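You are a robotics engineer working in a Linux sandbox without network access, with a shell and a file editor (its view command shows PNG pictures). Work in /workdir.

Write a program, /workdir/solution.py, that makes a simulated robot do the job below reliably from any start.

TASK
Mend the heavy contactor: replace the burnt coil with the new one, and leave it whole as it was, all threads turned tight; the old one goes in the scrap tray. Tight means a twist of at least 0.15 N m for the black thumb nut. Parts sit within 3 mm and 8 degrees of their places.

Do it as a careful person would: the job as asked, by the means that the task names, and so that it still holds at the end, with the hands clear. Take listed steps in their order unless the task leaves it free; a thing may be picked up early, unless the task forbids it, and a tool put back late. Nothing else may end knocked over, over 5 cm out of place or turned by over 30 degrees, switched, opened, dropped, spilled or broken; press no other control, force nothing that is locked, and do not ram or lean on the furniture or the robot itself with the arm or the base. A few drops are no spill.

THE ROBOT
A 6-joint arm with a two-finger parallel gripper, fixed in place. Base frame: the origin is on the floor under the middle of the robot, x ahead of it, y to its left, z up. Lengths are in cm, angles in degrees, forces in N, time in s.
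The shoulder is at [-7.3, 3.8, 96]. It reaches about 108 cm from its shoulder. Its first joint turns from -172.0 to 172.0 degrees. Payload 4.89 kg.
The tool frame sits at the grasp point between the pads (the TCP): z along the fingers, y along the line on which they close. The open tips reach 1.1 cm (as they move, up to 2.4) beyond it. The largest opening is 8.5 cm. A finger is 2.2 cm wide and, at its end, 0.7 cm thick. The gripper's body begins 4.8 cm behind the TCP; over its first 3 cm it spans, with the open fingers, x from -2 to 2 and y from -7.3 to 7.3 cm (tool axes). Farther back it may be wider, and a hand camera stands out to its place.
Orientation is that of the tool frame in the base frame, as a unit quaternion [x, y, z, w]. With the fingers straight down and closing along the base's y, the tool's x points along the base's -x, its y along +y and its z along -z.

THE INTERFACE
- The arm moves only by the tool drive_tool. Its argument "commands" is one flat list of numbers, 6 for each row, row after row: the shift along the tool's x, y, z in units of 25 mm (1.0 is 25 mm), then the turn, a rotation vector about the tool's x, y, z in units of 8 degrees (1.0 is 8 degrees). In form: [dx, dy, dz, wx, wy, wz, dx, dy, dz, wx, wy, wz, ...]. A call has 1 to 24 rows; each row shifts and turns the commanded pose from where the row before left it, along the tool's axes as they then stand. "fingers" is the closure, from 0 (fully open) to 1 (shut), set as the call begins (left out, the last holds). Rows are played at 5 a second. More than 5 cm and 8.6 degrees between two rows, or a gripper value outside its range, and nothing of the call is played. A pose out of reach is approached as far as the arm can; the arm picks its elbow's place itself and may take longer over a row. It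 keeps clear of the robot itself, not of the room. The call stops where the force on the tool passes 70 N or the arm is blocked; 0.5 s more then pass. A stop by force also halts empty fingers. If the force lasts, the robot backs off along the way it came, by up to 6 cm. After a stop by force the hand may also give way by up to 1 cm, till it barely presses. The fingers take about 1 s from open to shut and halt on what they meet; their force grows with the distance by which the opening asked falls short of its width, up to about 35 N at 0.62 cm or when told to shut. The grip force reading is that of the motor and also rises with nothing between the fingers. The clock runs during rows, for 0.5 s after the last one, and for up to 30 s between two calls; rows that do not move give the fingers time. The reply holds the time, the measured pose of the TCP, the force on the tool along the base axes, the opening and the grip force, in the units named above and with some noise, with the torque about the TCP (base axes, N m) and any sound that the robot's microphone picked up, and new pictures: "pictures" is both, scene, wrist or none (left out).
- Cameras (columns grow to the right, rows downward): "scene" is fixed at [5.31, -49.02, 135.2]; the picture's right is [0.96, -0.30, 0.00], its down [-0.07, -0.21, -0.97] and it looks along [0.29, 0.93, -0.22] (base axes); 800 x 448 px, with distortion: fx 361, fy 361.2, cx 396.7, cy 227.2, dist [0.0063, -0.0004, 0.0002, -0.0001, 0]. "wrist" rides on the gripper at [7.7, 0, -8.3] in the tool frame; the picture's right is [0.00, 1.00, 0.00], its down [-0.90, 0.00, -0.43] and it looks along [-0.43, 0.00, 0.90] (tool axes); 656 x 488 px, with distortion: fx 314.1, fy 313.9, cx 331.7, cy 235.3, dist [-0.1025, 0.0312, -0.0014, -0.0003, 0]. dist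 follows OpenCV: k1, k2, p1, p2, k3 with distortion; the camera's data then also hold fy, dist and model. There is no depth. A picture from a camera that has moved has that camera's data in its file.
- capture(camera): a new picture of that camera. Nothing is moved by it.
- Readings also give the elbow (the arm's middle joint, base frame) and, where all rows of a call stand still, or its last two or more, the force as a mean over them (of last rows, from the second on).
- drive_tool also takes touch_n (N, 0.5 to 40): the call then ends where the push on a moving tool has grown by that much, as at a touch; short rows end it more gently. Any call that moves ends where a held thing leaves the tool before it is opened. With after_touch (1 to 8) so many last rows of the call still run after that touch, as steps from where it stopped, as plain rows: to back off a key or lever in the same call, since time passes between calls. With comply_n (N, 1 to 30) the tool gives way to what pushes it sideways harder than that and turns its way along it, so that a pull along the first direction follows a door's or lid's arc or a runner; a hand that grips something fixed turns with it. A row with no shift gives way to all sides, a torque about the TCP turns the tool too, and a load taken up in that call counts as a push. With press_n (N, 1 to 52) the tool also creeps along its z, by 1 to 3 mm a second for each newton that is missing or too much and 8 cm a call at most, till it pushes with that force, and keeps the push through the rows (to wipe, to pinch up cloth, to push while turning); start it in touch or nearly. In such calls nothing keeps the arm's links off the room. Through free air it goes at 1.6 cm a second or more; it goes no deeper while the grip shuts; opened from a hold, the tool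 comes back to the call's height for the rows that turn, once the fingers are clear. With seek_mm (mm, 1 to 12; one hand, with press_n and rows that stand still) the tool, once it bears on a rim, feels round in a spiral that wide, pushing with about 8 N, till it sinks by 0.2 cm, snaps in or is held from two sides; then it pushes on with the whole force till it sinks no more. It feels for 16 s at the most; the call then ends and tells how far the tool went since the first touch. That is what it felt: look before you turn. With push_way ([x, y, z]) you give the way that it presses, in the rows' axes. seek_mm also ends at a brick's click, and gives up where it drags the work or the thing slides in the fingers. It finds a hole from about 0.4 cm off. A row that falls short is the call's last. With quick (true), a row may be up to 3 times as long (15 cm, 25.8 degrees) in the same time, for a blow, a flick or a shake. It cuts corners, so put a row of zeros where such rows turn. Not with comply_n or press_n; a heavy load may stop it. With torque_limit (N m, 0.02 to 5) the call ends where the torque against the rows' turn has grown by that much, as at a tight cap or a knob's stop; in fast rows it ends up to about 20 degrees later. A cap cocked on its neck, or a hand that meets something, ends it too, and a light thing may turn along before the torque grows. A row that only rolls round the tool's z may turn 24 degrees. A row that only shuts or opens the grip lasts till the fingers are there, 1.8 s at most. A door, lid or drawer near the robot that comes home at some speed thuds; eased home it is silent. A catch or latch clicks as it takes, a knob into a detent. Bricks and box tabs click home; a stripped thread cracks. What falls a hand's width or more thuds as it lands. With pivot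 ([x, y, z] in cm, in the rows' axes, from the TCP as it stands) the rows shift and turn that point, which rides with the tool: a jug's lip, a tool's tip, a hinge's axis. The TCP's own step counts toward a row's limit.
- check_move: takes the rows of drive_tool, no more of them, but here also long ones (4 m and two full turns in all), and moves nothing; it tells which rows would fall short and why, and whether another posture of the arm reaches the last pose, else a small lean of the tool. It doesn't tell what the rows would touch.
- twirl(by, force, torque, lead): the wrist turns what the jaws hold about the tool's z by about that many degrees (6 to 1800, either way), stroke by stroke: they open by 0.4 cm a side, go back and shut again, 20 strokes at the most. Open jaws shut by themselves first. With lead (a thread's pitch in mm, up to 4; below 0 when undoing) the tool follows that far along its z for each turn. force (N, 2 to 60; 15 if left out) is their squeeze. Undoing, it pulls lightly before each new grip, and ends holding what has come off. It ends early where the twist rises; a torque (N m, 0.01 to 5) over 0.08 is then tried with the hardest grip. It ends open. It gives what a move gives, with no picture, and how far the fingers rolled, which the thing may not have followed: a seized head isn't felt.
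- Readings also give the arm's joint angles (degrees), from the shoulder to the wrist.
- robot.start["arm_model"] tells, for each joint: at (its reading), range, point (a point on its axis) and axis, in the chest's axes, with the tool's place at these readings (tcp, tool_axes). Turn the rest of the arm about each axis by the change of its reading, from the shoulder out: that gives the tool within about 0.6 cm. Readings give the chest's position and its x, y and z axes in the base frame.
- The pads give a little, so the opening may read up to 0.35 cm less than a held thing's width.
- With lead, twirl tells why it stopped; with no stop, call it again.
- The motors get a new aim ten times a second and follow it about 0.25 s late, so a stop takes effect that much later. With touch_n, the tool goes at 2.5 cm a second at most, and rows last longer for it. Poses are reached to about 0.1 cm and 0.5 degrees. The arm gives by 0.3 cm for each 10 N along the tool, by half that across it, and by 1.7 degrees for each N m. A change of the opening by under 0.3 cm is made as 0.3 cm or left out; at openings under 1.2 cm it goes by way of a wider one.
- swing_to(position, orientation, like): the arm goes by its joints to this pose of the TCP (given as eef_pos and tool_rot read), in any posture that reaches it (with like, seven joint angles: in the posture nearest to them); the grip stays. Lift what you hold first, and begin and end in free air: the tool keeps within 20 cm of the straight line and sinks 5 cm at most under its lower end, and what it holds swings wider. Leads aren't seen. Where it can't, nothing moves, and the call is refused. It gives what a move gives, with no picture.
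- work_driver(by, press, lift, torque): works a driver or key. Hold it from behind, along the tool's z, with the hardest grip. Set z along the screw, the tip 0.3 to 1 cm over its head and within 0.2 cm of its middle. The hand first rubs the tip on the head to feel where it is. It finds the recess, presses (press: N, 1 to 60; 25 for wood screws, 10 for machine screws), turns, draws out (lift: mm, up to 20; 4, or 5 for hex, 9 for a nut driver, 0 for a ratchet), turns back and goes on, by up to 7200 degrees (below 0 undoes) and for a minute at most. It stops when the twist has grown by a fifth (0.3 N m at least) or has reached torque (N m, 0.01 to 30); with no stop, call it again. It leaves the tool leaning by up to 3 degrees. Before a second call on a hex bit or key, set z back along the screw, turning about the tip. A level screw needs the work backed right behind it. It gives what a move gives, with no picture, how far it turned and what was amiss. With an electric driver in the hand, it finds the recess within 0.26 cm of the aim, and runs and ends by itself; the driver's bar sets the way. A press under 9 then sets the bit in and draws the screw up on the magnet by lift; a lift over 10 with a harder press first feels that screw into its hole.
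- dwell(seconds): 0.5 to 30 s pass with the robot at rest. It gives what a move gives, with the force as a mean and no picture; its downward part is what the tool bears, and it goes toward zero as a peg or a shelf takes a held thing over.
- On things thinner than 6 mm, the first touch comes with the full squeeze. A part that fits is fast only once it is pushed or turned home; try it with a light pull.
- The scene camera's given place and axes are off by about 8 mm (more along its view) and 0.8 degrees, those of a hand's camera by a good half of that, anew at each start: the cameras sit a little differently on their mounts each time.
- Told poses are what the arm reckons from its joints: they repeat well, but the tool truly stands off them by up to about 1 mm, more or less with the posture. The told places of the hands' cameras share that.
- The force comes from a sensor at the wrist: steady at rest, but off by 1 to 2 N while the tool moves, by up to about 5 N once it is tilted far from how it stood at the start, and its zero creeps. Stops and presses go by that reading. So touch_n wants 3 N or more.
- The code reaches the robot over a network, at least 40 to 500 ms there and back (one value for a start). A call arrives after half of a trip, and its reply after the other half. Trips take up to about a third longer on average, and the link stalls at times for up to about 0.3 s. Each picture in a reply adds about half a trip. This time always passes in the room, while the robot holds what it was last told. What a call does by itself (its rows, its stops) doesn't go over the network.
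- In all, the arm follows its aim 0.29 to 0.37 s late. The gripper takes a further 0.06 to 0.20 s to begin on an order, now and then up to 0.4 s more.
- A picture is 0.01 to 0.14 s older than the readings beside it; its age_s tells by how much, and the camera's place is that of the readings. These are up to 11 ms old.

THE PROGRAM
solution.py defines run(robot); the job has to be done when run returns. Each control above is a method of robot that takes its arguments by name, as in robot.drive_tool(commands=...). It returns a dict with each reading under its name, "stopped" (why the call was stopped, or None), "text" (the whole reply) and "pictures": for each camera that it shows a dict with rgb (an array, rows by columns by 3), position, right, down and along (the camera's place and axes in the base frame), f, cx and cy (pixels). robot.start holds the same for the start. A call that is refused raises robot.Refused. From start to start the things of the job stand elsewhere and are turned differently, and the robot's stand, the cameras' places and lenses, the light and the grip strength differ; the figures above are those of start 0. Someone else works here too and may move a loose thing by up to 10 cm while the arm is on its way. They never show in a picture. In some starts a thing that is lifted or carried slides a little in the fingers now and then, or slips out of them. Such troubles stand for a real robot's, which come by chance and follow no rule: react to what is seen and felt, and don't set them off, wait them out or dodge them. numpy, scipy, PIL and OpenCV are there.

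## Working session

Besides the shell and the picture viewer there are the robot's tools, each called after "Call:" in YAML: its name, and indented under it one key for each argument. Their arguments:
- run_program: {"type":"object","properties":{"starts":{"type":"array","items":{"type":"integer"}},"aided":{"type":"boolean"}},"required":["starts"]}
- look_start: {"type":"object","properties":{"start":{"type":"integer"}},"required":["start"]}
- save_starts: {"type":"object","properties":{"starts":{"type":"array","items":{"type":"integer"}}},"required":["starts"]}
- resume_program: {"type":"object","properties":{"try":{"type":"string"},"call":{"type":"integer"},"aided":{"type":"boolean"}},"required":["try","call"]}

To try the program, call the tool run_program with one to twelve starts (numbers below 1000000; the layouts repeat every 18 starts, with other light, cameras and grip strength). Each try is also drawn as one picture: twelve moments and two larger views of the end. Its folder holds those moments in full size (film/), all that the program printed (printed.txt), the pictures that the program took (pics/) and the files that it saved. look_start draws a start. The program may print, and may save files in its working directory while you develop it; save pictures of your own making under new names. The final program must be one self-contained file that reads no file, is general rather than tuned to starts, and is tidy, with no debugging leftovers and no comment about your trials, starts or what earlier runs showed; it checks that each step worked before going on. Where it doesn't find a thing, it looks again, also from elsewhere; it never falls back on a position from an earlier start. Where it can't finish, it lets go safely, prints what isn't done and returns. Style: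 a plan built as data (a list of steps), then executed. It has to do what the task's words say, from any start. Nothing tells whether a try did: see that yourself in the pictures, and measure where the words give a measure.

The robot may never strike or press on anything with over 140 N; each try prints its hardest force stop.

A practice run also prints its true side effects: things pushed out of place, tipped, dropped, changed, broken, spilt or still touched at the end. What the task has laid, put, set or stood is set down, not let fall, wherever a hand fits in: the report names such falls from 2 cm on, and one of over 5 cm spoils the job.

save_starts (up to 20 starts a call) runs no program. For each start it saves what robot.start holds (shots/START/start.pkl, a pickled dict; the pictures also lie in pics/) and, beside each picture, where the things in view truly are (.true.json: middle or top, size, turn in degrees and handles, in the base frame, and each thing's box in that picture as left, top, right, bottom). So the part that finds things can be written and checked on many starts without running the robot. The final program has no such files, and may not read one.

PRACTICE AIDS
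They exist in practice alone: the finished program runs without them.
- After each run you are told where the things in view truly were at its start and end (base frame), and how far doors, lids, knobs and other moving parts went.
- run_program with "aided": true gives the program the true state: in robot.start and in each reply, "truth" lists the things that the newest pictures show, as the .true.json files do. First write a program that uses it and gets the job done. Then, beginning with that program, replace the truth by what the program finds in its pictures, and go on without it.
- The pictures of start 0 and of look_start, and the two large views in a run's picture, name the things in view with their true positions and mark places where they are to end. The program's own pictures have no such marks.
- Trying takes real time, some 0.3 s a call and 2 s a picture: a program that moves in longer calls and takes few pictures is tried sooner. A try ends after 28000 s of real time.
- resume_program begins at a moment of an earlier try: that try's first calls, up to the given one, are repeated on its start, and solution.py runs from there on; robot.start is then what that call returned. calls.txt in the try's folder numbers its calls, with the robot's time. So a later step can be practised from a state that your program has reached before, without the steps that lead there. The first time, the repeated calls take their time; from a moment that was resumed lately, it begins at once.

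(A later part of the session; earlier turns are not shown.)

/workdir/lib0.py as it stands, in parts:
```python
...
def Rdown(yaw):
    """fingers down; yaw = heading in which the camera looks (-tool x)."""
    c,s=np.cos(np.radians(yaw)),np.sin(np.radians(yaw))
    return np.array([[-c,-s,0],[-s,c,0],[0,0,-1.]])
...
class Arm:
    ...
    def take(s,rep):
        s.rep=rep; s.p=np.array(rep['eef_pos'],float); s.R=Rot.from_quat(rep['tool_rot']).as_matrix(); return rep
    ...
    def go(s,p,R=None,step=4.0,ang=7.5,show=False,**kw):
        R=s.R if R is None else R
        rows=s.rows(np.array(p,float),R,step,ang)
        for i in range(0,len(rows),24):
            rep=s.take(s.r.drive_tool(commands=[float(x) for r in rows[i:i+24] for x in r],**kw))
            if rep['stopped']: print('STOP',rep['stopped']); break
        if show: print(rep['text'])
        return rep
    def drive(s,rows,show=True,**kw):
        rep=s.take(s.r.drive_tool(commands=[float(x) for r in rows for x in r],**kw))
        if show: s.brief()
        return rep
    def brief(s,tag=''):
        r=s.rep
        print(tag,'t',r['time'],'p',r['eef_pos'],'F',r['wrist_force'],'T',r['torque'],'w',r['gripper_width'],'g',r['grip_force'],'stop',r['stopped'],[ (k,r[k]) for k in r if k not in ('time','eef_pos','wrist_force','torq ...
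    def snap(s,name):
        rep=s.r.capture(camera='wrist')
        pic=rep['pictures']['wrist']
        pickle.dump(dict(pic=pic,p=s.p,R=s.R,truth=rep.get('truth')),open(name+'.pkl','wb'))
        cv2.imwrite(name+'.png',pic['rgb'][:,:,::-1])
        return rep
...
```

View /workdir/v.png

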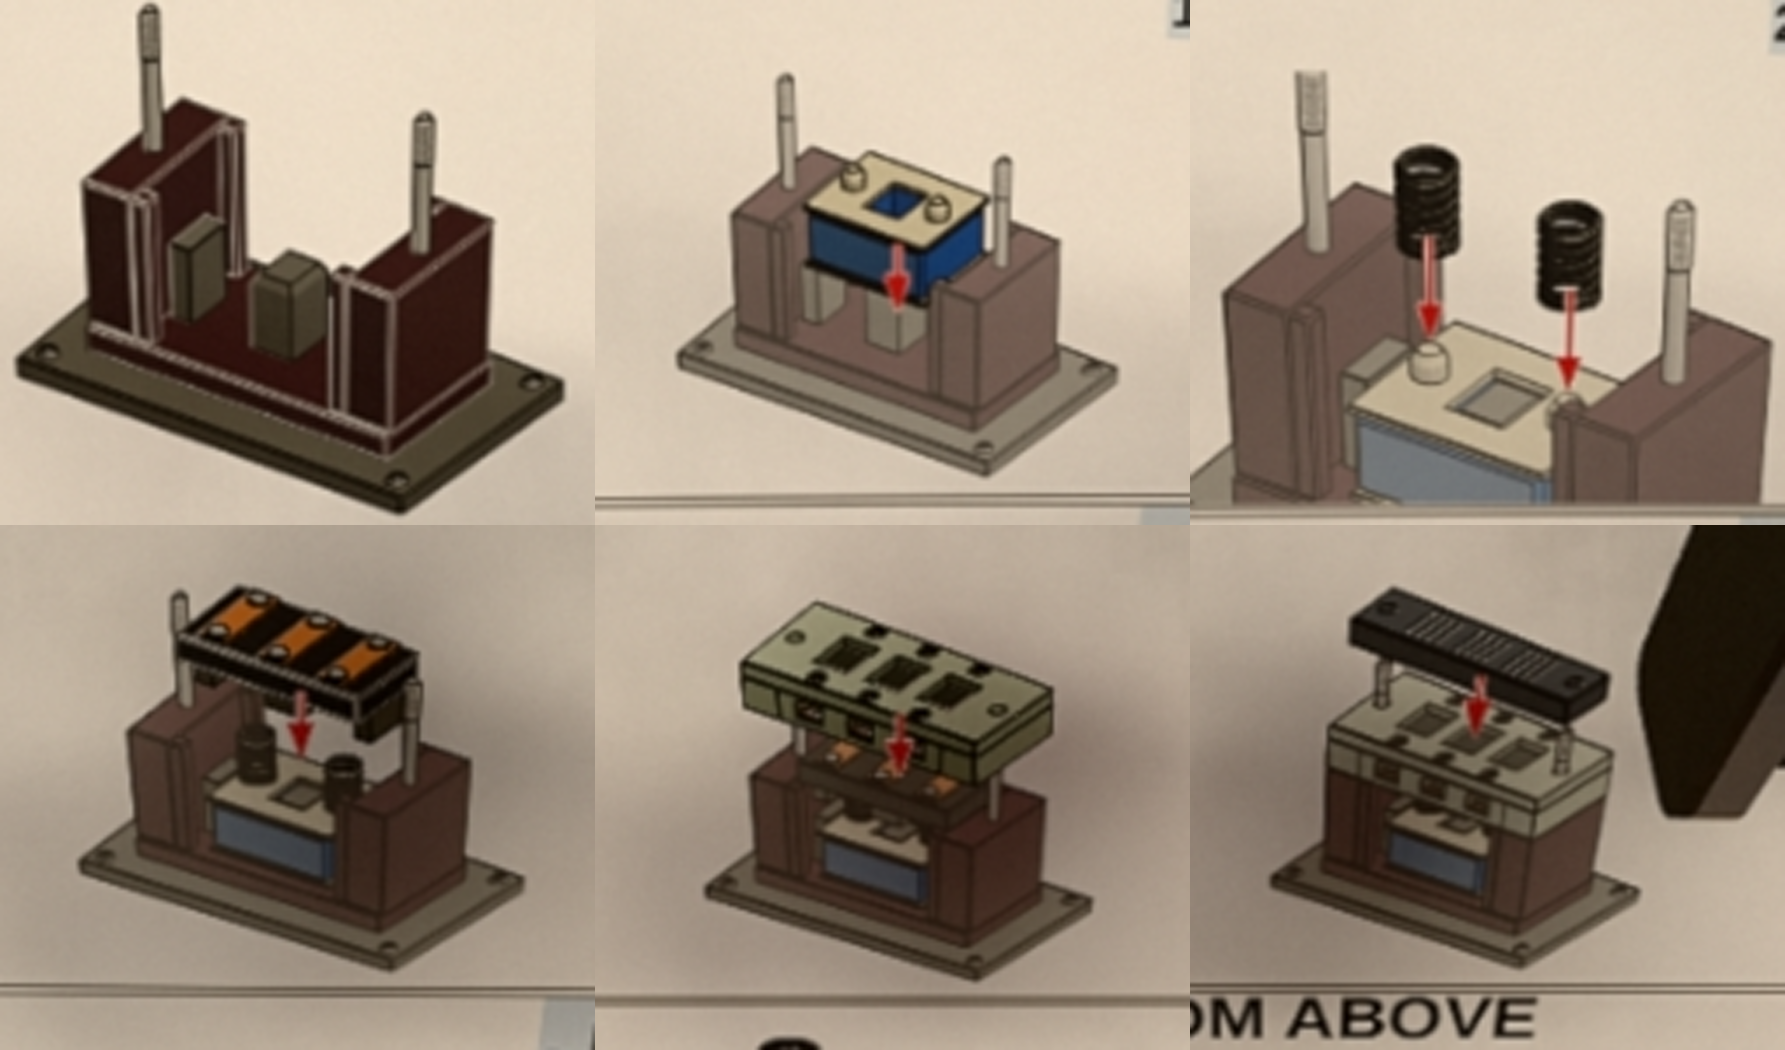

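View /workdir/v2.png

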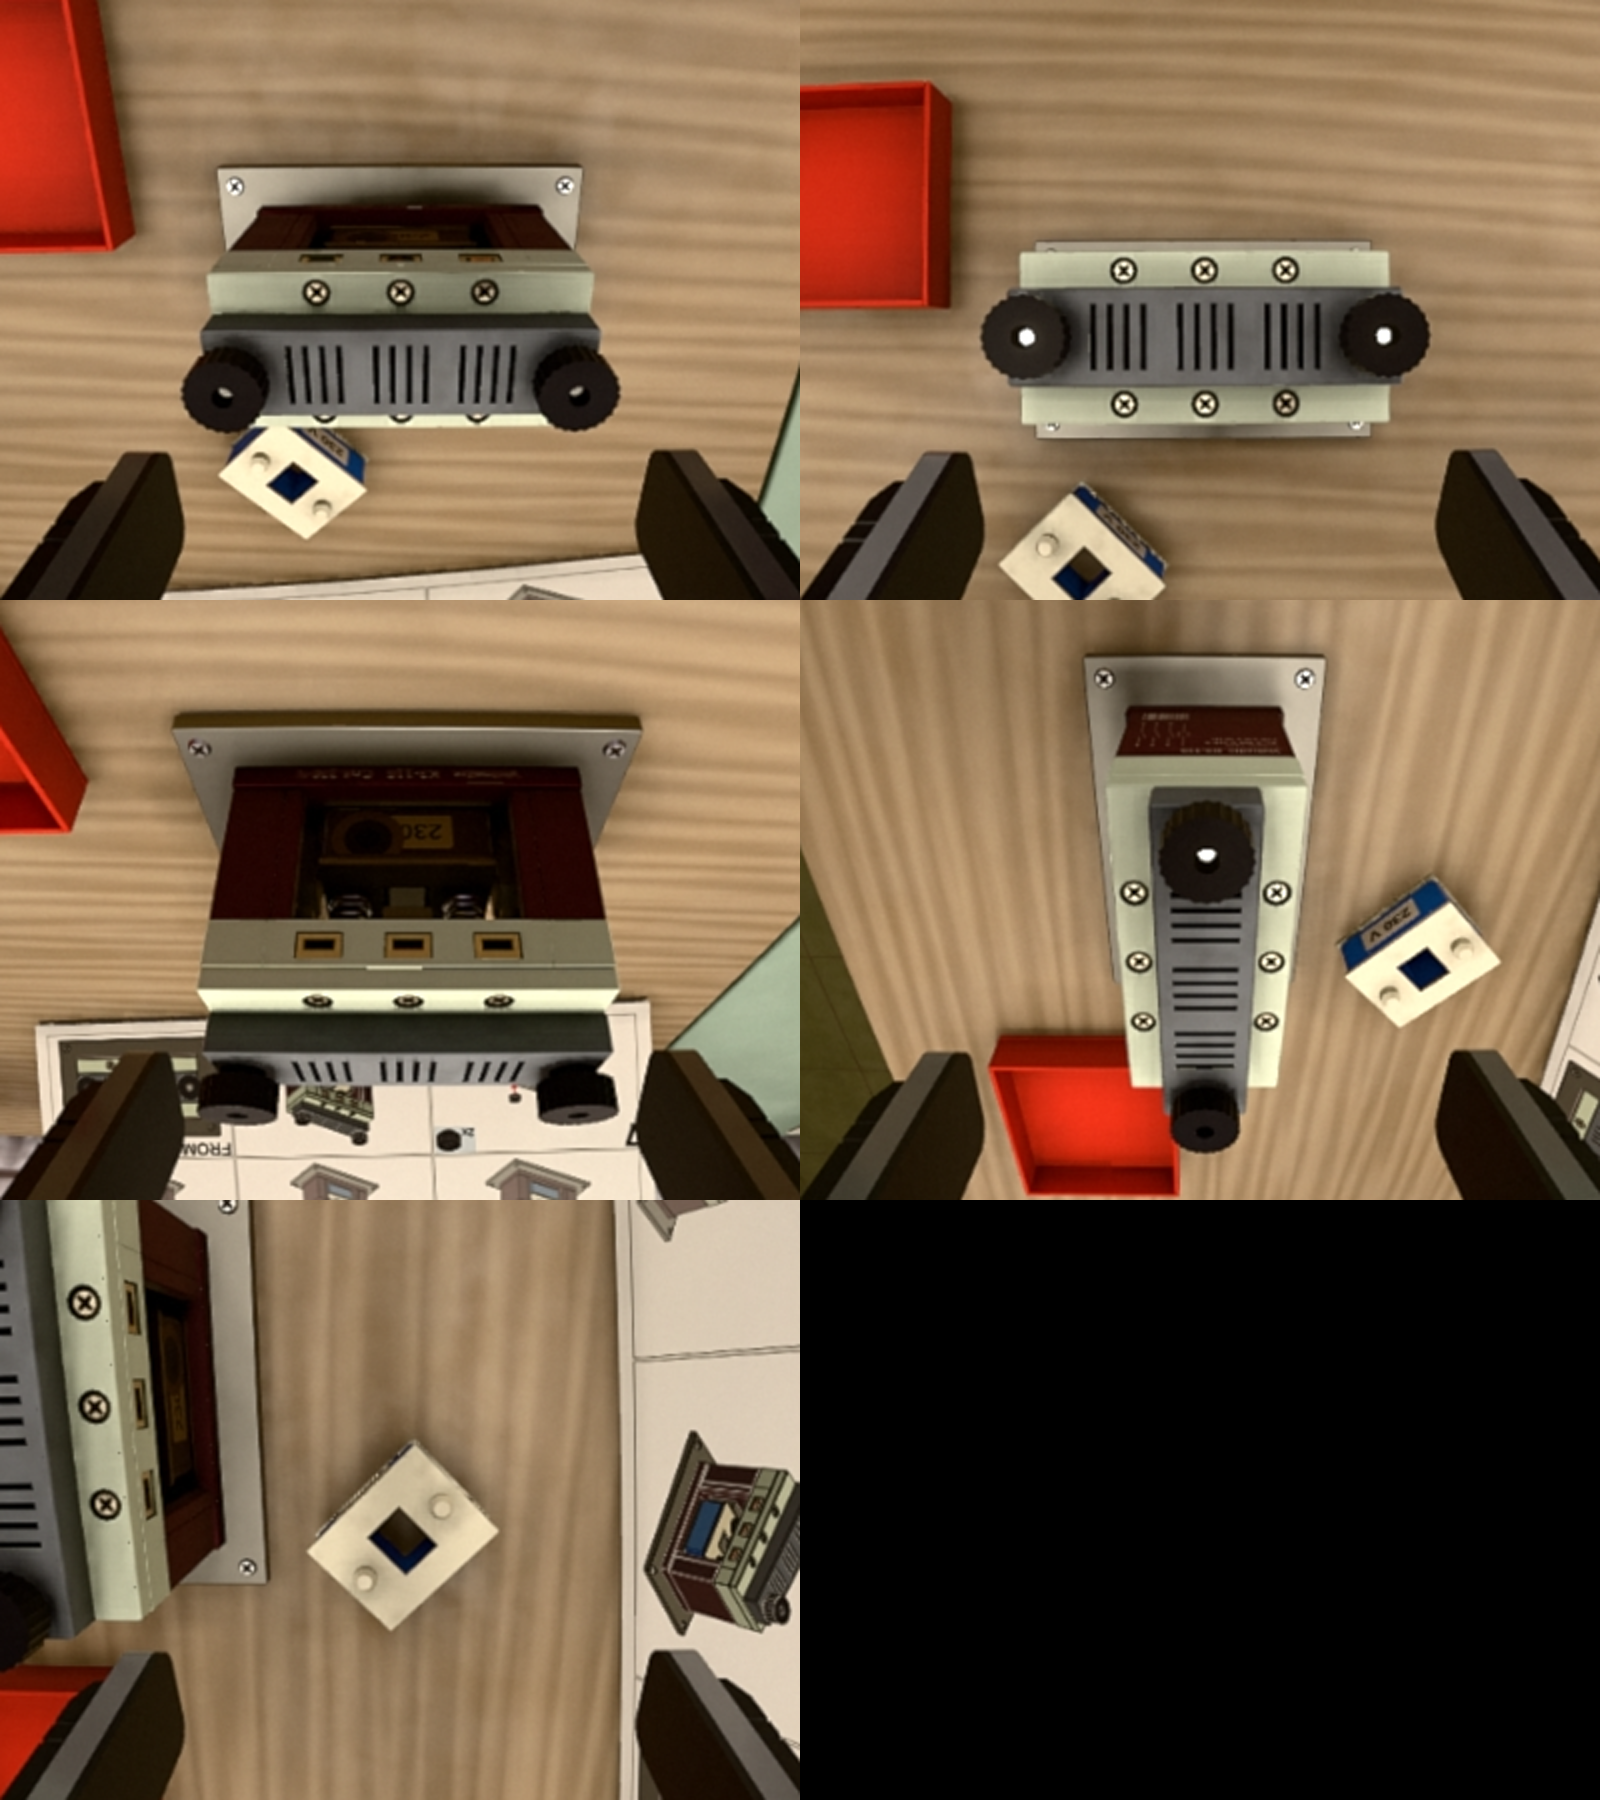

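```bash
cd /workdir; cat lib0.py > solution.py; cat >> solution.py <<'EOF'

def tip(w): return 2.4-(5.7-np.sqrt(5.7**2-(w/2-0.55)**2))
def run(robot):
    a=Arm(robot)
    C=np.array([67.2,9.2,0.]); yaw=-45
    u=np.array([np.cos(np.radians(yaw)),np.sin(np.radians(yaw)),0]); v=np.array([-u[1],u[0],0])
    W=lambda x,y,z: C+u*x+v*y+np.array([0,0,z])
    R=Rdown(yaw)
    Z=[[0]*6]
    a.go(W(0,-12,95),R); a.brief('go'); print(W(0,-12,95))
    for i in range(2): a.drive(Z)
    a.go(W(0,-12,95),R); a.brief('go again')
    a.go(W(0,-12,95),R); a.brief('go again')
    for f in (0,0.2,0.35,0.5,0.7,0.85,1.0):
        a.go(W(0,-12,77.2),R,fingers=f); a.drive(Z*3)
        a.drive([[0,0,0.04,0,0,0]]*24,touch_n=4); print(a.rep['text'] if f==0 else '')
        a.take(robot.dwell(seconds=0.5)); a.brief('dwell')
        print('tip',a.p[2]-74,tip(a.rep['gripper_width']))
    a.go(W(0,-12,92),R,fingers=0.55)
    a.go(W(-5.1,0,92),R); a.snap('n0')
    a.go(W(-5.1,0,85.0+2.36),R); a.snap('n1'); a.brief()
    a.take(robot.twirl(by=-360,force=20,lead=-1.0)); print(a.rep['text']); rep=a.snap('n2'); print([t for t in rep['truth'] if 'nut' in t['name']])
    for k in range(4):
        a.take(robot.twirl(by=-720,force=20,lead=-1.0)); print(a.rep['text']); rep=a.snap(f'n3{k}'); print([t for t in rep['truth'] if 'nut' in t['name']])
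        if a.rep['grip_force']>3: break
EOF
```

```text
(no output)
```

Call:
run_program:
  starts: [16]
  aided: true

```text
start 16: the program ran to its end; ended at 243 s after 46 calls; force stops 0; side effects: hc nut is still touched; picture: runs/003_start16/film.png
truly, at the start (base frame, cm): new coil middle [78.2, 12.7, 75.7], turned 90.0 degrees; terminal head middle [67.2, 9.2, 82.2], turned -45.0 degrees; arc cover middle [67.2, 9.2, 84.1], turned -45.0 degrees; black thumb nut middle [63.6, 12.8, 85.5], turned -45.0 degrees; black thumb nut middle [70.8, 5.6, 85.5], turned -45.0 degrees; burnt coil middle [67.2, 9.2, 77.5], turned -45.0 degrees; scrap tray top [75.3, -8.1, 74.4], turned 135.0 degrees; contactor leaflet middle [90.8, 26.7, 87.3], turned -39.0 degrees; scrap tray middle [75.3, -8.1, 75.3], turned -45.0 degrees
truly, at the end (base frame, cm): new coil middle [78.2, 12.7, 75.7], turned 90.0 degrees; terminal head middle [67.2, 9.2, 82.2], turned -45.0 degrees; arc cover middle [67.2, 9.2, 84.1], turned -45.0 degrees; black thumb nut middle [63.6, 12.8, 86.6], turned -26.0 degrees; black thumb nut middle [70.8, 5.6, 85.5], turned -45.0 degrees; burnt coil middle [67.2, 9.2, 77.5], turned -45.0 degrees; scrap tray top [75.3, -8.1, 74.4], turned 135.0 degrees; scrap tray middle [75.3, -8.1, 75.3], turned -45.0 degrees; contactor leaflet middle [90.8, 26.7, 87.3], turned -39.0 degrees; grey plug middle [96.1, -8.1, 74.6], turned -45.0 degrees; switch cam middle [49.4, 49.4, 74.6], turned -45.0 degrees; grey lead middle [88.7, -18.9, 74.3]
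: [[1.0, 0.0, 0.0], [0.0, 1.0, 0.0], [0.0, 0.0, 1.0]]
fingers rolled: -360.0
strokes: 3
[{'name': 'black thumb nut', 'centre': [63.6, 12.8, 85.6], 'size': [2.4, 2.4, 1.4], 'yaw': -45.0, 'tilt': 0, 'foot_top_z': [84.9, 86.3]}, {'name': 'black thumb nut', 'centre': [70.8, 5.6, 85.5], 'size': [2.4, 2.4, 1.4], 'yaw': -45.0, 'tilt': 0, 'foot_top_z': [84.8, 86.2]}]
time: 148.7
eef_pos: [63.58, 12.76, 87.79]
tool_rot: [0.924, -0.383, 0.001, 0.004]
wrist_force: [0.2, -0.5, -0.4]
mean force: [0.01, -0.33, -0.19]
torque: [0.06, 0.03, -0.01]
gripper_width: 3.55
grip_force: 0.0
joint angles: [-0.4, 22.2, 0.0, 104.4, 126.5, 90.5, -135.4]
elbow: [21.98, 0.6, 135.4]
chest position: [-0.0, -0.0, 96.0]
chest axes: [[1.0, 0.0, 0.0], [0.0, 1.0, 0.0], [0.0, 0.0, 1.0]]
fingers rolled: -720.0
strokes: 5
[{'name': 'black thumb nut', 'centre': [63.6, 12.8, 85.8], 'size': [2.4, 2.4, 1.4], 'yaw': -46.0, 'tilt': 0, 'foot_top_z': [85.1, 86.5]}, {'name': 'black thumb nut', 'centre': [70.8, 5.6, 85.5], 'size': [2.4, 2.4, 1.4], 'yaw': -45.0, 'tilt': 0, 'foot_top_z': [84.8, 86.2]}]
time: 210.7
eef_pos: [63.54, 12.77, 88.09]
tool_rot: [0.923, -0.384, 0.005, -0.003]
wrist_force: [-0.1, -0.1, 0.2]
mean force: [-0.03, -0.18, 0.13]
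torque: [0.02, -0.01, 0.0]
gripper_width: 3.55
grip_force: 0.0
joint angles: [-0.7, 21.5, 0.0, 105.0, 127.2, 89.8, -135.5]
elbow: [21.59, 0.5, 135.52]
chest position: [-0.0, -0.0, 96.0]
chest axes: [[1.0, 0.0, 0.0], [0.0, 1.0, 0.0], [0.0, 0.0, 1.0]]
fingers rolled: -720.0
strokes: 5
[{'name': 'black thumb nut', 'centre': [63.6, 12.8, 86.0], 'size': [2.4, 2.4, 1.4], 'yaw': -46.0, 'tilt': 0, 'foot_top_z': [85.3, 86.7]}, {'name': 'black thumb nut', 'centre': [70.8, 5.6, 85.5], 'size': [2.4, 2.4, 1.4], 'yaw': -45.0, 'tilt': 0, 'foot_top_z': [84.8, 86.2]}]
time: 242.5
eef_pos: [63.55, 12.76, 88.72]
tool_rot: [0.976, -0.218, 0.003, -0.004]
wrist_force: [-0.3, 0.1, -0.3]
torque: [0.0, -0.02, -0.02]
gripper_width: 2.4
grip_force: 43.3
joint angles: [-0.8, 21.1, 0.0, 104.5, 126.1, 89.7, -155.5]
elbow: [21.3, 0.48, 135.6]
chest position: [-0.0, -0.0, 96.0]
chest axes: [[1.0, 0.0, 0.0], [0.0, 1.0, 0.0], [0.0, 0.0, 1.0]]
fingers rolled: -380.0
strokes: 3
stopped: it has come off its thread and is still held
[{'name': 'black thumb nut', 'centre': [63.6, 12.8, 86.6], 'size': [2.4, 2.4, 1.4], 'yaw': -26.0, 'tilt': 0, 'foot_top_z': [85.9, 87.3]}, {'name': 'black thumb nut', 'centre': [70.8, 5.6, 85.5], 'size': [2.4, 2.4, 1.4], 'yaw': -45.0, 'tilt': 0, 'foot_top_z': [84.8, 86.2]}]
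```

```bash
cd /workdir/runs/003_start16; grep -v -E "^(chest|elbow|joint)" printed.txt | head -70 | cut -c1-220; python3 -c "
import cv2,numpy as np
im=[cv2.imread(f'{k}.png') for k in ('n0','n1','n30','n32')]
cv2.imwrite('/workdir/v.png',np.vstack([np.hstack(im[:2]),np.hstack(im[2:4])]))
"
```

```text
go t 2.1 p [58.71, 0.68, 95.0] F [0.0, 0.3, 0.4] T [-0.04, 0.01, 0.0] w 8.51 g 0.1 stop None [("joints allow a turn about the tool's z of", [140.0, -200.0])]
[58.71471863  0.71471863 95.        ]
 t 2.9 p [58.71, 0.71, 95.02] F [0.0, 0.3, 0.3] T [-0.03, 0.02, 0.0] w 8.51 g 0.1 stop None [('mean force', [-0.03, 0.11, 0.06]), ("joints allow a turn about the tool's z of", [140.0, -200.0])]
 t 3.8 p [58.71, 0.71, 95.02] F [0.2, 0.2, 0.0] T [-0.03, 0.04, 0.0] w 8.51 g 0.0 stop None [('mean force', [0.03, 0.1, 0.09]), ("joints allow a turn about the tool's z of", [140.0, -200.0])]
go again t 4.7 p [58.71, 0.7, 94.92] F [0.1, 0.1, 0.0] T [-0.01, 0.02, 0.0] w 8.51 g 0.1 stop None [("joints allow a turn about the tool's z of", [140.0, -200.0])]
go again t 5.6 p [58.72, 0.69, 95.02] F [0.3, 0.1, -0.2] T [-0.02, 0.05, 0.0] w 8.51 g 0.1 stop None [("joints allow a turn about the tool's z of", [140.0, -200.0])]
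 t 8.5 p [58.77, 0.87, 77.27] F [0.7, -0.2, 0.4] T [0.01, 0.11, 0.01] w 8.51 g 0.1 stop None [('mean force', [0.64, -0.18, 0.29]), ("joints allow a turn about the tool's z of", [140.0, -200.0])]
 t 13.9 p [58.76, 0.88, 75.08] F [0.3, 0.2, 0.7] T [-0.05, 0.03, 0.02] w 8.51 g 0.5 stop stopped in row 24: the force on the tool changed by as much as was asked; the commanded pose now lies on the row's line, as far alo
time: 13.9
eef_pos: [58.76, 0.88, 75.08]
tool_rot: [0.386, 0.923, 0.0, 0.001]
wrist_force: [0.3, 0.2, 0.7]
torque: [-0.05, 0.03, 0.02]
gripper_width: 8.51
grip_force: 0.5
stopped in row 24: the force on the tool changed by as much as was asked; the commanded pose now lies on the row's line, as far along as the tool got
dwell t 15.0 p [58.76, 0.88, 75.08] F [0.1, 0.1, 0.6] T [-0.01, 0.03, -0.01] w 8.51 g 0.1 stop None [('mean force', [0.2, 0.14, 0.64])]
tip 1.0799999999999983 1.0316249837676392
 t 17.7 p [58.71, 0.74, 77.22] F [0.5, 0.0, -0.4] T [-0.01, 0.08, -0.01] w 6.85 g 0.0 stop None [('mean force', [0.23, 0.05, -0.47]), ("joints allow a turn about the tool's z of", [140.0, -200.0])]
 t 21.7 p [58.7, 0.74, 75.65] F [0.2, 0.2, 0.6] T [-0.03, 0.03, 0.0] w 6.85 g 0.0 stop stopped in row 17: the force on the tool changed by as much as was asked; the commanded pose now lies on the row's line, as far along

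dwell t 22.8 p [58.7, 0.74, 75.65] F [-0.1, 0.2, 0.6] T [-0.03, 0.0, 0.0] w 6.85 g 0.2 stop None [('mean force', [0.04, 0.09, 0.61])]
tip 1.6500000000000057 1.6218263886488313
 t 25.5 p [58.7, 0.67, 77.23] F [0.1, 0.2, -0.5] T [-0.02, 0.03, 0.0] w 5.5 g 0.0 stop None [('mean force', [0.07, 0.17, -0.57]), ("joints allow a turn about the tool's z of", [140.0, -200.0])]
 t 29.0 p [58.71, 0.66, 75.98] F [0.3, 0.0, 0.8] T [-0.02, 0.06, 0.01] w 5.5 g 0.2 stop stopped in row 14: the force on the tool changed by as much as was asked; the commanded pose now lies on the row's line, as far alon

dwell t 30.0 p [58.71, 0.66, 75.98] F [0.3, 0.0, 0.6] T [-0.01, 0.05, 0.02] w 5.5 g 0.1 stop None [('mean force', [0.28, 0.08, 0.53])]
tip 1.980000000000004 1.958326730053963
 t 32.8 p [58.7, 0.8, 77.18] F [0.4, -0.4, -0.5] T [0.05, 0.07, -0.02] w 4.22 g 0.0 stop None [('mean force', [0.36, -0.28, -0.48]), ("joints allow a turn about the tool's z of", [140.0, -200.0])]
 t 35.7 p [58.77, 0.76, 76.21] F [0.1, 0.0, 0.0] T [-0.01, 0.02, 0.01] w 4.22 g 0.0 stop stopped in row 12: the force on the tool changed by as much as was asked; the commanded pose now lies on the row's line, as far alo

dwell t 36.8 p [58.78, 0.76, 76.21] F [0.2, 0.0, 0.2] T [-0.01, 0.04, 0.0] w 4.22 g 0.0 stop None [('mean force', [0.27, 0.0, 0.06])]
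tip 2.2099999999999937 2.1823717495259296
 t 39.5 p [58.65, 0.7, 77.16] F [0.4, 0.1, -0.7] T [-0.02, 0.06, -0.02] w 2.53 g 0.1 stop None [('mean force', [0.41, 0.11, -0.71]), ("joints allow a turn about the tool's z of", [140.0, -200.0])]
 t 42.3 p [58.66, 0.73, 76.37] F [0.0, -0.1, 0.8] T [0.01, 0.01, 0.0] w 2.53 g 0.2 stop stopped in row 11: the force on the tool changed by as much as was asked; the commanded pose now lies on the row's line, as far alon

dwell t 43.3 p [58.66, 0.73, 76.37] F [0.0, -0.2, 0.4] T [0.02, 0.02, 0.0] w 2.53 g 0.1 stop None [('mean force', [0.01, -0.12, 0.42])]
tip 2.3700000000000045 2.35497789562435
 t 46.1 p [58.77, 0.73, 77.24] F [0.2, -0.4, -0.5] T [0.06, 0.04, 0.0] w 1.25 g 0.1 stop None [('mean force', [0.23, -0.24, -0.57]), ("joints allow a turn about the tool's z of", [140.0, -200.0])]
 t 48.7 p [58.8, 0.74, 76.4] F [0.1, 0.0, 0.4] T [-0.01, 0.03, 0.0] w 1.25 g 0.0 stop stopped in row 10: the force on the tool changed by as much as was asked; the commanded pose now lies on the row's line, as far along 

dwell t 49.7 p [58.8, 0.74, 76.4] F [-0.1, 0.0, 0.4] T [-0.01, -0.01, 0.0] w 1.25 g 0.0 stop None [('mean force', [-0.06, -0.03, 0.38])]
tip 2.4000000000000057 2.3995065575889982
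 t 52.5 p [58.66, 0.63, 77.21] F [-0.1, -0.7, -0.7] T [0.09, -0.02, -0.01] w 0.0 g 31.4 stop None [('mean force', [0.14, -0.52, -0.47]), ("joints allow a turn about the tool's z of", [140.0, -200.0])]
 t 55.3 p [58.65, 0.61, 76.37] F [0.3, 0.0, 0.0] T [-0.01, 0.04, 0.0] w 0.0 g 31.8 stop stopped in row 11: the force on the tool changed by as much as was asked; the commanded pose now lies on the row's line, as far alon

dwell t 56.3 p [58.65, 0.61, 76.37] F [0.2, -0.2, -0.2] T [0.02, 0.04, -0.01] w 0.0 g 31.6 stop None [('mean force', [0.31, -0.04, 0.13])]
tip 2.3700000000000045 2.373402858955108
 t 60.5 p [63.61, 12.7, 87.37] F [0.4, -0.3, 0.0] T [0.03, 0.06, 0.01] w 3.81 g 0.0 stop None [("joints allow a turn about the tool's z of", [130.0, -220.0])]
time: 86.5
eef_pos: [63.56, 12.8, 87.49]
tool_rot: [0.924, -0.383, -0.001, 0.0]
wrist_force: [-0.2, -0.1, -0.4]
mean force: [-0.18, -0.16, -0.35]
torque: [0.0, -0.02, 0.0]
gripper_width: 3.55
grip_force: 0.1
fingers rolled: -360.0
strokes: 3
[{'name': 'black thumb nut', 'centre': [63.6, 12.8, 85.6], 'size': [2.4, 2.4, 1.4], 'yaw': -45.0, 'tilt': 0, 'foot_top_z': [84.9, 86.3]}, {'name': 'black thumb nut', 'centre': [70.8, 5.6, 85.5], 'size': [2.4, 2.4, 1.4], 
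time: 148.7
eef_pos: [63.58, 12.76, 87.79]
tool_rot: [0.924, -0.383, 0.001, 0.004]
wrist_force: [0.2, -0.5, -0.4]
mean force: [0.01, -0.33, -0.19]
torque: [0.06, 0.03, -0.01]
gripper_width: 3.55
grip_force: 0.0
fingers rolled: -720.0
strokes: 5
```

View /workdir/v.png

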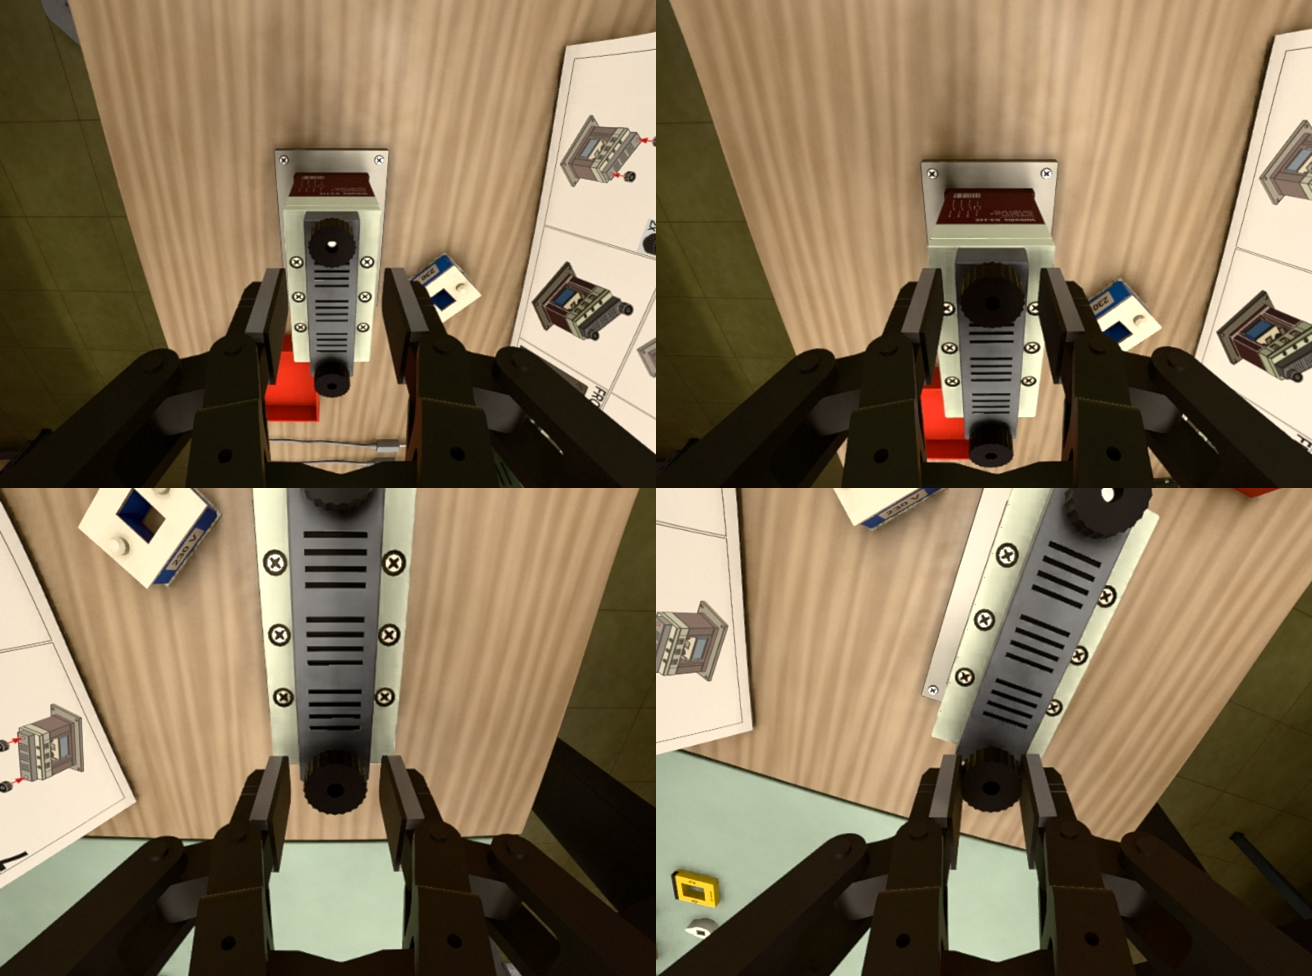

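```bash
cd /workdir; cat lib0.py > solution.py; cat >> solution.py <<'EOF'

def run(robot):
    a=Arm(robot)
    C=np.array([67.2,9.2,0.]); yaw=-45
    u=np.array([np.cos(np.radians(yaw)),np.sin(np.radians(yaw)),0]); v=np.array([-u[1],u[0],0])
    W=lambda x,y,z: C+u*x+v*y+np.array([0,0,z])
    cp,cR=a.p.copy(),a.R.copy()
    def go(p,R,n0=0,step=4.0,tag='',**kw):
        nonlocal cp,cR
        rows=a.rows(np.array(p,float),R,step=step,p0=cp,R0=cR)+[[0]*6]*n0
        a.drive(rows,show=False,**kw); 
        d=np.array(p)-cp
        cp,cR=np.array(p,float),R
        print(tag,'d',d.round(2),'err',(a.p-cp).round(2),np.degrees(Rot.from_matrix(a.R@cR.T).as_rotvec()).round(2),a.rep['time'],a.rep['stopped'])
    rng=np.random.default_rng(0)
    R=Rdown(yaw)
    go(W(0,-10,95),R)
    for i in range(8):
        go(W(0,-10,95)+rng.normal(0,3,3),R,tag='big')
        if i%2: go(cp,R,n0=2,tag='zero')
    go(W(0,-10,95),R)
    for d in ([0.1,0,0],[0.1,0,0],[-0.1,0,0],[-0.1,0,0],[0,0.1,0],[0,0.1,0],[0,-0.05,0],[0,-0.02,0],[0,0,-0.1],[0,0,-0.1],[0,0,-1],[0,0,-1],[0,0,-1],[0,0,1],[0,0,1],[0,0,1]):
        go(cp+np.array(d),R,tag='small')
    for i in range(4):
        go(W(0,-10,95),R,tag='rep',n0=2);go(W(0,-10,90),R,tag='rep',n0=2,step=0.5)
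    for i in range(3):
        go(W(0,-10,95),R,tag='rep',n0=2);go(W(0,-10,90),R,tag='touch',touch_n=10)
EOF
```

```text
(no output)
```

Call:
run_program:
  starts: [16]
  aided: true

```text
start 16: the program ran to its end; ended at 61 s after 44 calls; force stops 0; side effects: none; picture: runs/004_start16/film.png
truly, at the start (base frame, cm): new coil middle [78.2, 12.7, 75.7], turned 90.0 degrees; terminal head middle [67.2, 9.2, 82.2], turned -45.0 degrees; arc cover middle [67.2, 9.2, 84.1], turned -45.0 degrees; black thumb nut middle [63.6, 12.8, 85.5], turned -45.0 degrees; black thumb nut middle [70.8, 5.6, 85.5], turned -45.0 degrees; burnt coil middle [67.2, 9.2, 77.5], turned -45.0 degrees; scrap tray top [75.3, -8.1, 74.4], turned 135.0 degrees; contactor leaflet middle [90.8, 26.7, 87.3], turned -39.0 degrees; scrap tray middle [75.3, -8.1, 75.3], turned -45.0 degrees
truly, at the end (base frame, cm): new coil middle [78.2, 12.7, 75.7], turned 90.0 degrees; terminal head middle [67.2, 9.2, 82.2], turned -45.0 degrees; arc cover middle [67.2, 9.2, 84.1], turned -45.0 degrees; black thumb nut middle [63.6, 12.8, 85.5], turned -45.0 degrees; black thumb nut middle [70.8, 5.6, 85.5], turned -45.0 degrees; burnt coil middle [67.2, 9.2, 77.5], turned -45.0 degrees; scrap tray top [75.3, -8.1, 74.4], turned 135.0 degrees; scrap tray middle [75.3, -8.1, 75.3], turned -45.0 degrees; grey lead middle [88.7, -18.9, 74.3]; contactor leaflet middle [90.8, 26.7, 87.3], turned -39.0 degrees; grey plug middle [96.1, -8.1, 74.6], turned -45.0 degrees; grey plug middle [99.5, -11.5, 74.6], turned -45.0 degrees
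 -0.03] [0.09 0.21 0.33] 12.0 None
big d [3.43 4.76 0.56] err [-0.    0.07 -0.03] [-0.02  0.26  0.23] 13.0 None
big d [ 2.86 -5.12  1.44] err [-0.04  0.02  0.01] [0.13 0.32 0.23] 14.1 None
zero d [0. 0. 0.] err [-0.06  0.04 -0.  ] [0.09 0.21 0.33] 15.4 None
 d [-4.1   2.   -1.05] err [-0.04 -0.03 -0.05] [0.04 0.11 0.23] 16.4 None
small d [0.1 0.  0. ] err [ 0.01 -0.04 -0.06] [0.09 0.21 0.23] 17.3 None
small d [0.1 0.  0. ] err [ 0.   -0.03 -0.03] [0.09 0.21 0.33] 18.2 None
small d [-0.1  0.   0. ] err [ 0.01 -0.05 -0.05] [0.09 0.21 0.33] 19.1 None
small d [-0.1  0.   0. ] err [ 0.   -0.02 -0.05] [0.09 0.21 0.33] 19.9 None
small d [0.  0.1 0. ] err [ 0.01 -0.04 -0.05] [0.09 0.21 0.33] 20.8 None
small d [0.  0.1 0. ] err [-0.01 -0.03 -0.02] [0.09 0.21 0.33] 21.7 None
small d [ 0.   -0.05  0.  ] err [-0.01  0.02 -0.02] [0.09 0.21 0.33] 22.6 None
small d [ 0.   -0.02  0.  ] err [-0.01  0.04 -0.02] [0.09 0.21 0.33] 23.4 None
small d [ 0.   0.  -0.1] err [ 0.    0.01 -0.06] [0.09 0.21 0.33] 24.3 None
small d [ 0.   0.  -0.1] err [-0.01  0.05 -0.06] [0.09 0.21 0.33] 25.2 None
small d [ 0.  0. -1.] err [ 0.01  0.03 -0.02] [0.09 0.21 0.33] 26.1 None
small d [ 0.  0. -1.] err [-0.01  0.03 -0.04] [0.09 0.21 0.33] 26.9 None
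small d [ 0.  0. -1.] err [-0.01  0.03  0.01] [0.09 0.21 0.33] 27.8 None
small d [0. 0. 1.] err [-0.02  0.03 -0.04] [0.09 0.21 0.33] 28.7 None
small d [0. 0. 1.] err [-0.02  0.03 -0.03] [0.09 0.21 0.33] 29.6 None
small d [0. 0. 1.] err [-0.04  0.03 -0.08] [0.09 0.21 0.33] 30.4 None
rep d [ 0.   -0.13  0.2 ] err [ 0.01  0.06 -0.08] [0.09 0.21 0.33] 31.7 None
rep d [ 0.  0. -5.] err [ 0.03 -0.01 -0.01] [0.09 0.21 0.33] 34.8 None
rep d [0. 0. 5.] err [ 0.   -0.01  0.  ] [0.09 0.21 0.33] 36.2 None
rep d [ 0.  0. -5.] err [ 0.02 -0.01 -0.02] [0.09 0.21 0.33] 39.3 None
rep d [0. 0. 5.] err [0.   0.01 0.  ] [0.09 0.21 0.33] 40.8 None
rep d [ 0.  0. -5.] err [ 0.02 -0.02 -0.07] [0.09 0.21 0.33] 43.9 None
rep d [0. 0. 5.] err [ 0.    0.01 -0.02] [0.09 0.21 0.33] 45.3 None
rep d [ 0.  0. -5.] err [-0.02  0.01  0.  ] [0.09 0.21 0.33] 48.4 None
rep d [0. 0. 5.] err [-0.04  0.02 -0.07] [0.09 0.21 0.33] 49.9 None
touch d [ 0.  0. -5.] err [-0.01  0.01 -0.05] [0.09 0.21 0.33] 52.5 None
rep d [0. 0. 5.] err [-0.02  0.03 -0.02] [0.09 0.21 0.33] 54.0 None
touch d [ 0.  0. -5.] err [ 0.01  0.01 -0.03] [0.09 0.21 0.33] 56.7 None
rep d [0. 0. 5.] err [ 0.    0.01 -0.06] [0.09 0.21 0.33] 58.2 None
touch d [ 0.  0. -5.] err [ 0.01  0.03 -0.06] [0.09 0.21 0.33] 60.9 None
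```

```bash
cd /workdir/runs/004_start16; cat printed.txt
```

```text
 d [ -2.76 -10.1  -13.37] err [ 0.03 -0.01 -0.03] [0.19 0.17 0.08] 1.9 None
big d [ 0.38 -0.4   1.92] err [ 0.01  0.01 -0.  ] [0.09 0.21 0.33] 2.8 None
big d [-0.06 -1.21 -0.84] err [ 0.02 -0.04 -0.02] [0.13 0.32 0.18] 3.6 None
zero d [0. 0. 0.] err [ 0.02 -0.04 -0.01] [0.09 0.21 0.33] 4.9 None
big d [ 3.6   4.45 -3.2 ] err [-0.01  0.04 -0.07] [-0.08  0.41  0.23] 6.0 None
big d [-7.71 -4.71  2.24] err [-0.06 -0.01 -0.04] [0.15 0.06 0.18] 7.2 None
zero d [0. 0. 0.] err [-0.02  0.01 -0.04] [0.09 0.21 0.33] 8.5 None
big d [-3.18  1.21 -3.86] err [-0.03 -0.03 -0.01] [0.09 0.21 0.33] 9.6 None
big d [ 4.78 -0.98  2.79] err [-0.02 -0.02 -0.04] [0.03 0.36 0.33] 10.7 None
zero d [0. 0. 0.] err [-0.04 -0.03 -0.03] [0.09 0.21 0.33] 12.0 None
big d [3.43 4.76 0.56] err [-0.    0.07 -0.03] [-0.02  0.26  0.23] 13.0 None
big d [ 2.86 -5.12  1.44] err [-0.04  0.02  0.01] [0.13 0.32 0.23] 14.1 None
zero d [0. 0. 0.] err [-0.06  0.04 -0.  ] [0.09 0.21 0.33] 15.4 None
 d [-4.1   2.   -1.05] err [-0.04 -0.03 -0.05] [0.04 0.11 0.23] 16.4 None
small d [0.1 0.  0. ] err [ 0.01 -0.04 -0.06] [0.09 0.21 0.23] 17.3 None
small d [0.1 0.  0. ] err [ 0.   -0.03 -0.03] [0.09 0.21 0.33] 18.2 None
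small d [-0.1  0.   0. ] err [ 0.01 -0.05 -0.05] [0.09 0.21 0.33] 19.1 None
small d [-0.1  0.   0. ] err [ 0.   -0.02 -0.05] [0.09 0.21 0.33] 19.9 None
small d [0.  0.1 0. ] err [ 0.01 -0.04 -0.05] [0.09 0.21 0.33] 20.8 None
small d [0.  0.1 0. ] err [-0.01 -0.03 -0.02] [0.09 0.21 0.33] 21.7 None
small d [ 0.   -0.05  0.  ] err [-0.01  0.02 -0.02] [0.09 0.21 0.33] 22.6 None
small d [ 0.   -0.02  0.  ] err [-0.01  0.04 -0.02] [0.09 0.21 0.33] 23.4 None
small d [ 0.   0.  -0.1] err [ 0.    0.01 -0.06] [0.09 0.21 0.33] 24.3 None
small d [ 0.   0.  -0.1] err [-0.01  0.05 -0.06] [0.09 0.21 0.33] 25.2 None
small d [ 0.  0. -1.] err [ 0.01  0.03 -0.02] [0.09 0.21 0.33] 26.1 None
small d [ 0.  0. -1.] err [-0.01  0.03 -0.04] [0.09 0.21 0.33] 26.9 None
small d [ 0.  0. -1.] err [-0.01  0.03  0.01] [0.09 0.21 0.33] 27.8 None
small d [0. 0. 1.] err [-0.02  0.03 -0.04] [0.09 0.21 0.33] 28.7 None
small d [0. 0. 1.] err [-0.02  0.03 -0.03] [0.09 0.21 0.33] 29.6 None
small d [0. 0. 1.] err [-0.04  0.03 -0.08] [0.09 0.21 0.33] 30.4 None
rep d [ 0.   -0.13  0.2 ] err [ 0.01  0.06 -0.08] [0.09 0.21 0.33] 31.7 None
rep d [ 0.  0. -5.] err [ 0.03 -0.01 -0.01] [0.09 0.21 0.33] 34.8 None
rep d [0. 0. 5.] err [ 0.   -0.01  0.  ] [0.09 0.21 0.33] 36.2 None
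rep d [ 0.  0. -5.] err [ 0.02 -0.01 -0.02] [0.09 0.21 0.33] 39.3 None
rep d [0. 0. 5.] err [0.   0.01 0.  ] [0.09 0.21 0.33] 40.8 None
rep d [ 0.  0. -5.] err [ 0.02 -0.02 -0.07] [0.09 0.21 0.33] 43.9 None
rep d [0. 0. 5.] err [ 0.    0.01 -0.02] [0.09 0.21 0.33] 45.3 None
rep d [ 0.  0. -5.] err [-0.02  0.01  0.  ] [0.09 0.21 0.33] 48.4 None
rep d [0. 0. 5.] err [-0.04  0.02 -0.07] [0.09 0.21 0.33] 49.9 None
touch d [ 0.  0. -5.] err [-0.01  0.01 -0.05] [0.09 0.21 0.33] 52.5 None
rep d [0. 0. 5.] err [-0.02  0.03 -0.02] [0.09 0.21 0.33] 54.0 None
touch d [ 0.  0. -5.] err [ 0.01  0.01 -0.03] [0.09 0.21 0.33] 56.7 None
rep d [0. 0. 5.] err [ 0.    0.01 -0.06] [0.09 0.21 0.33] 58.2 None
touch d [ 0.  0. -5.] err [ 0.01  0.03 -0.06] [0.09 0.21 0.33] 60.9 None
```

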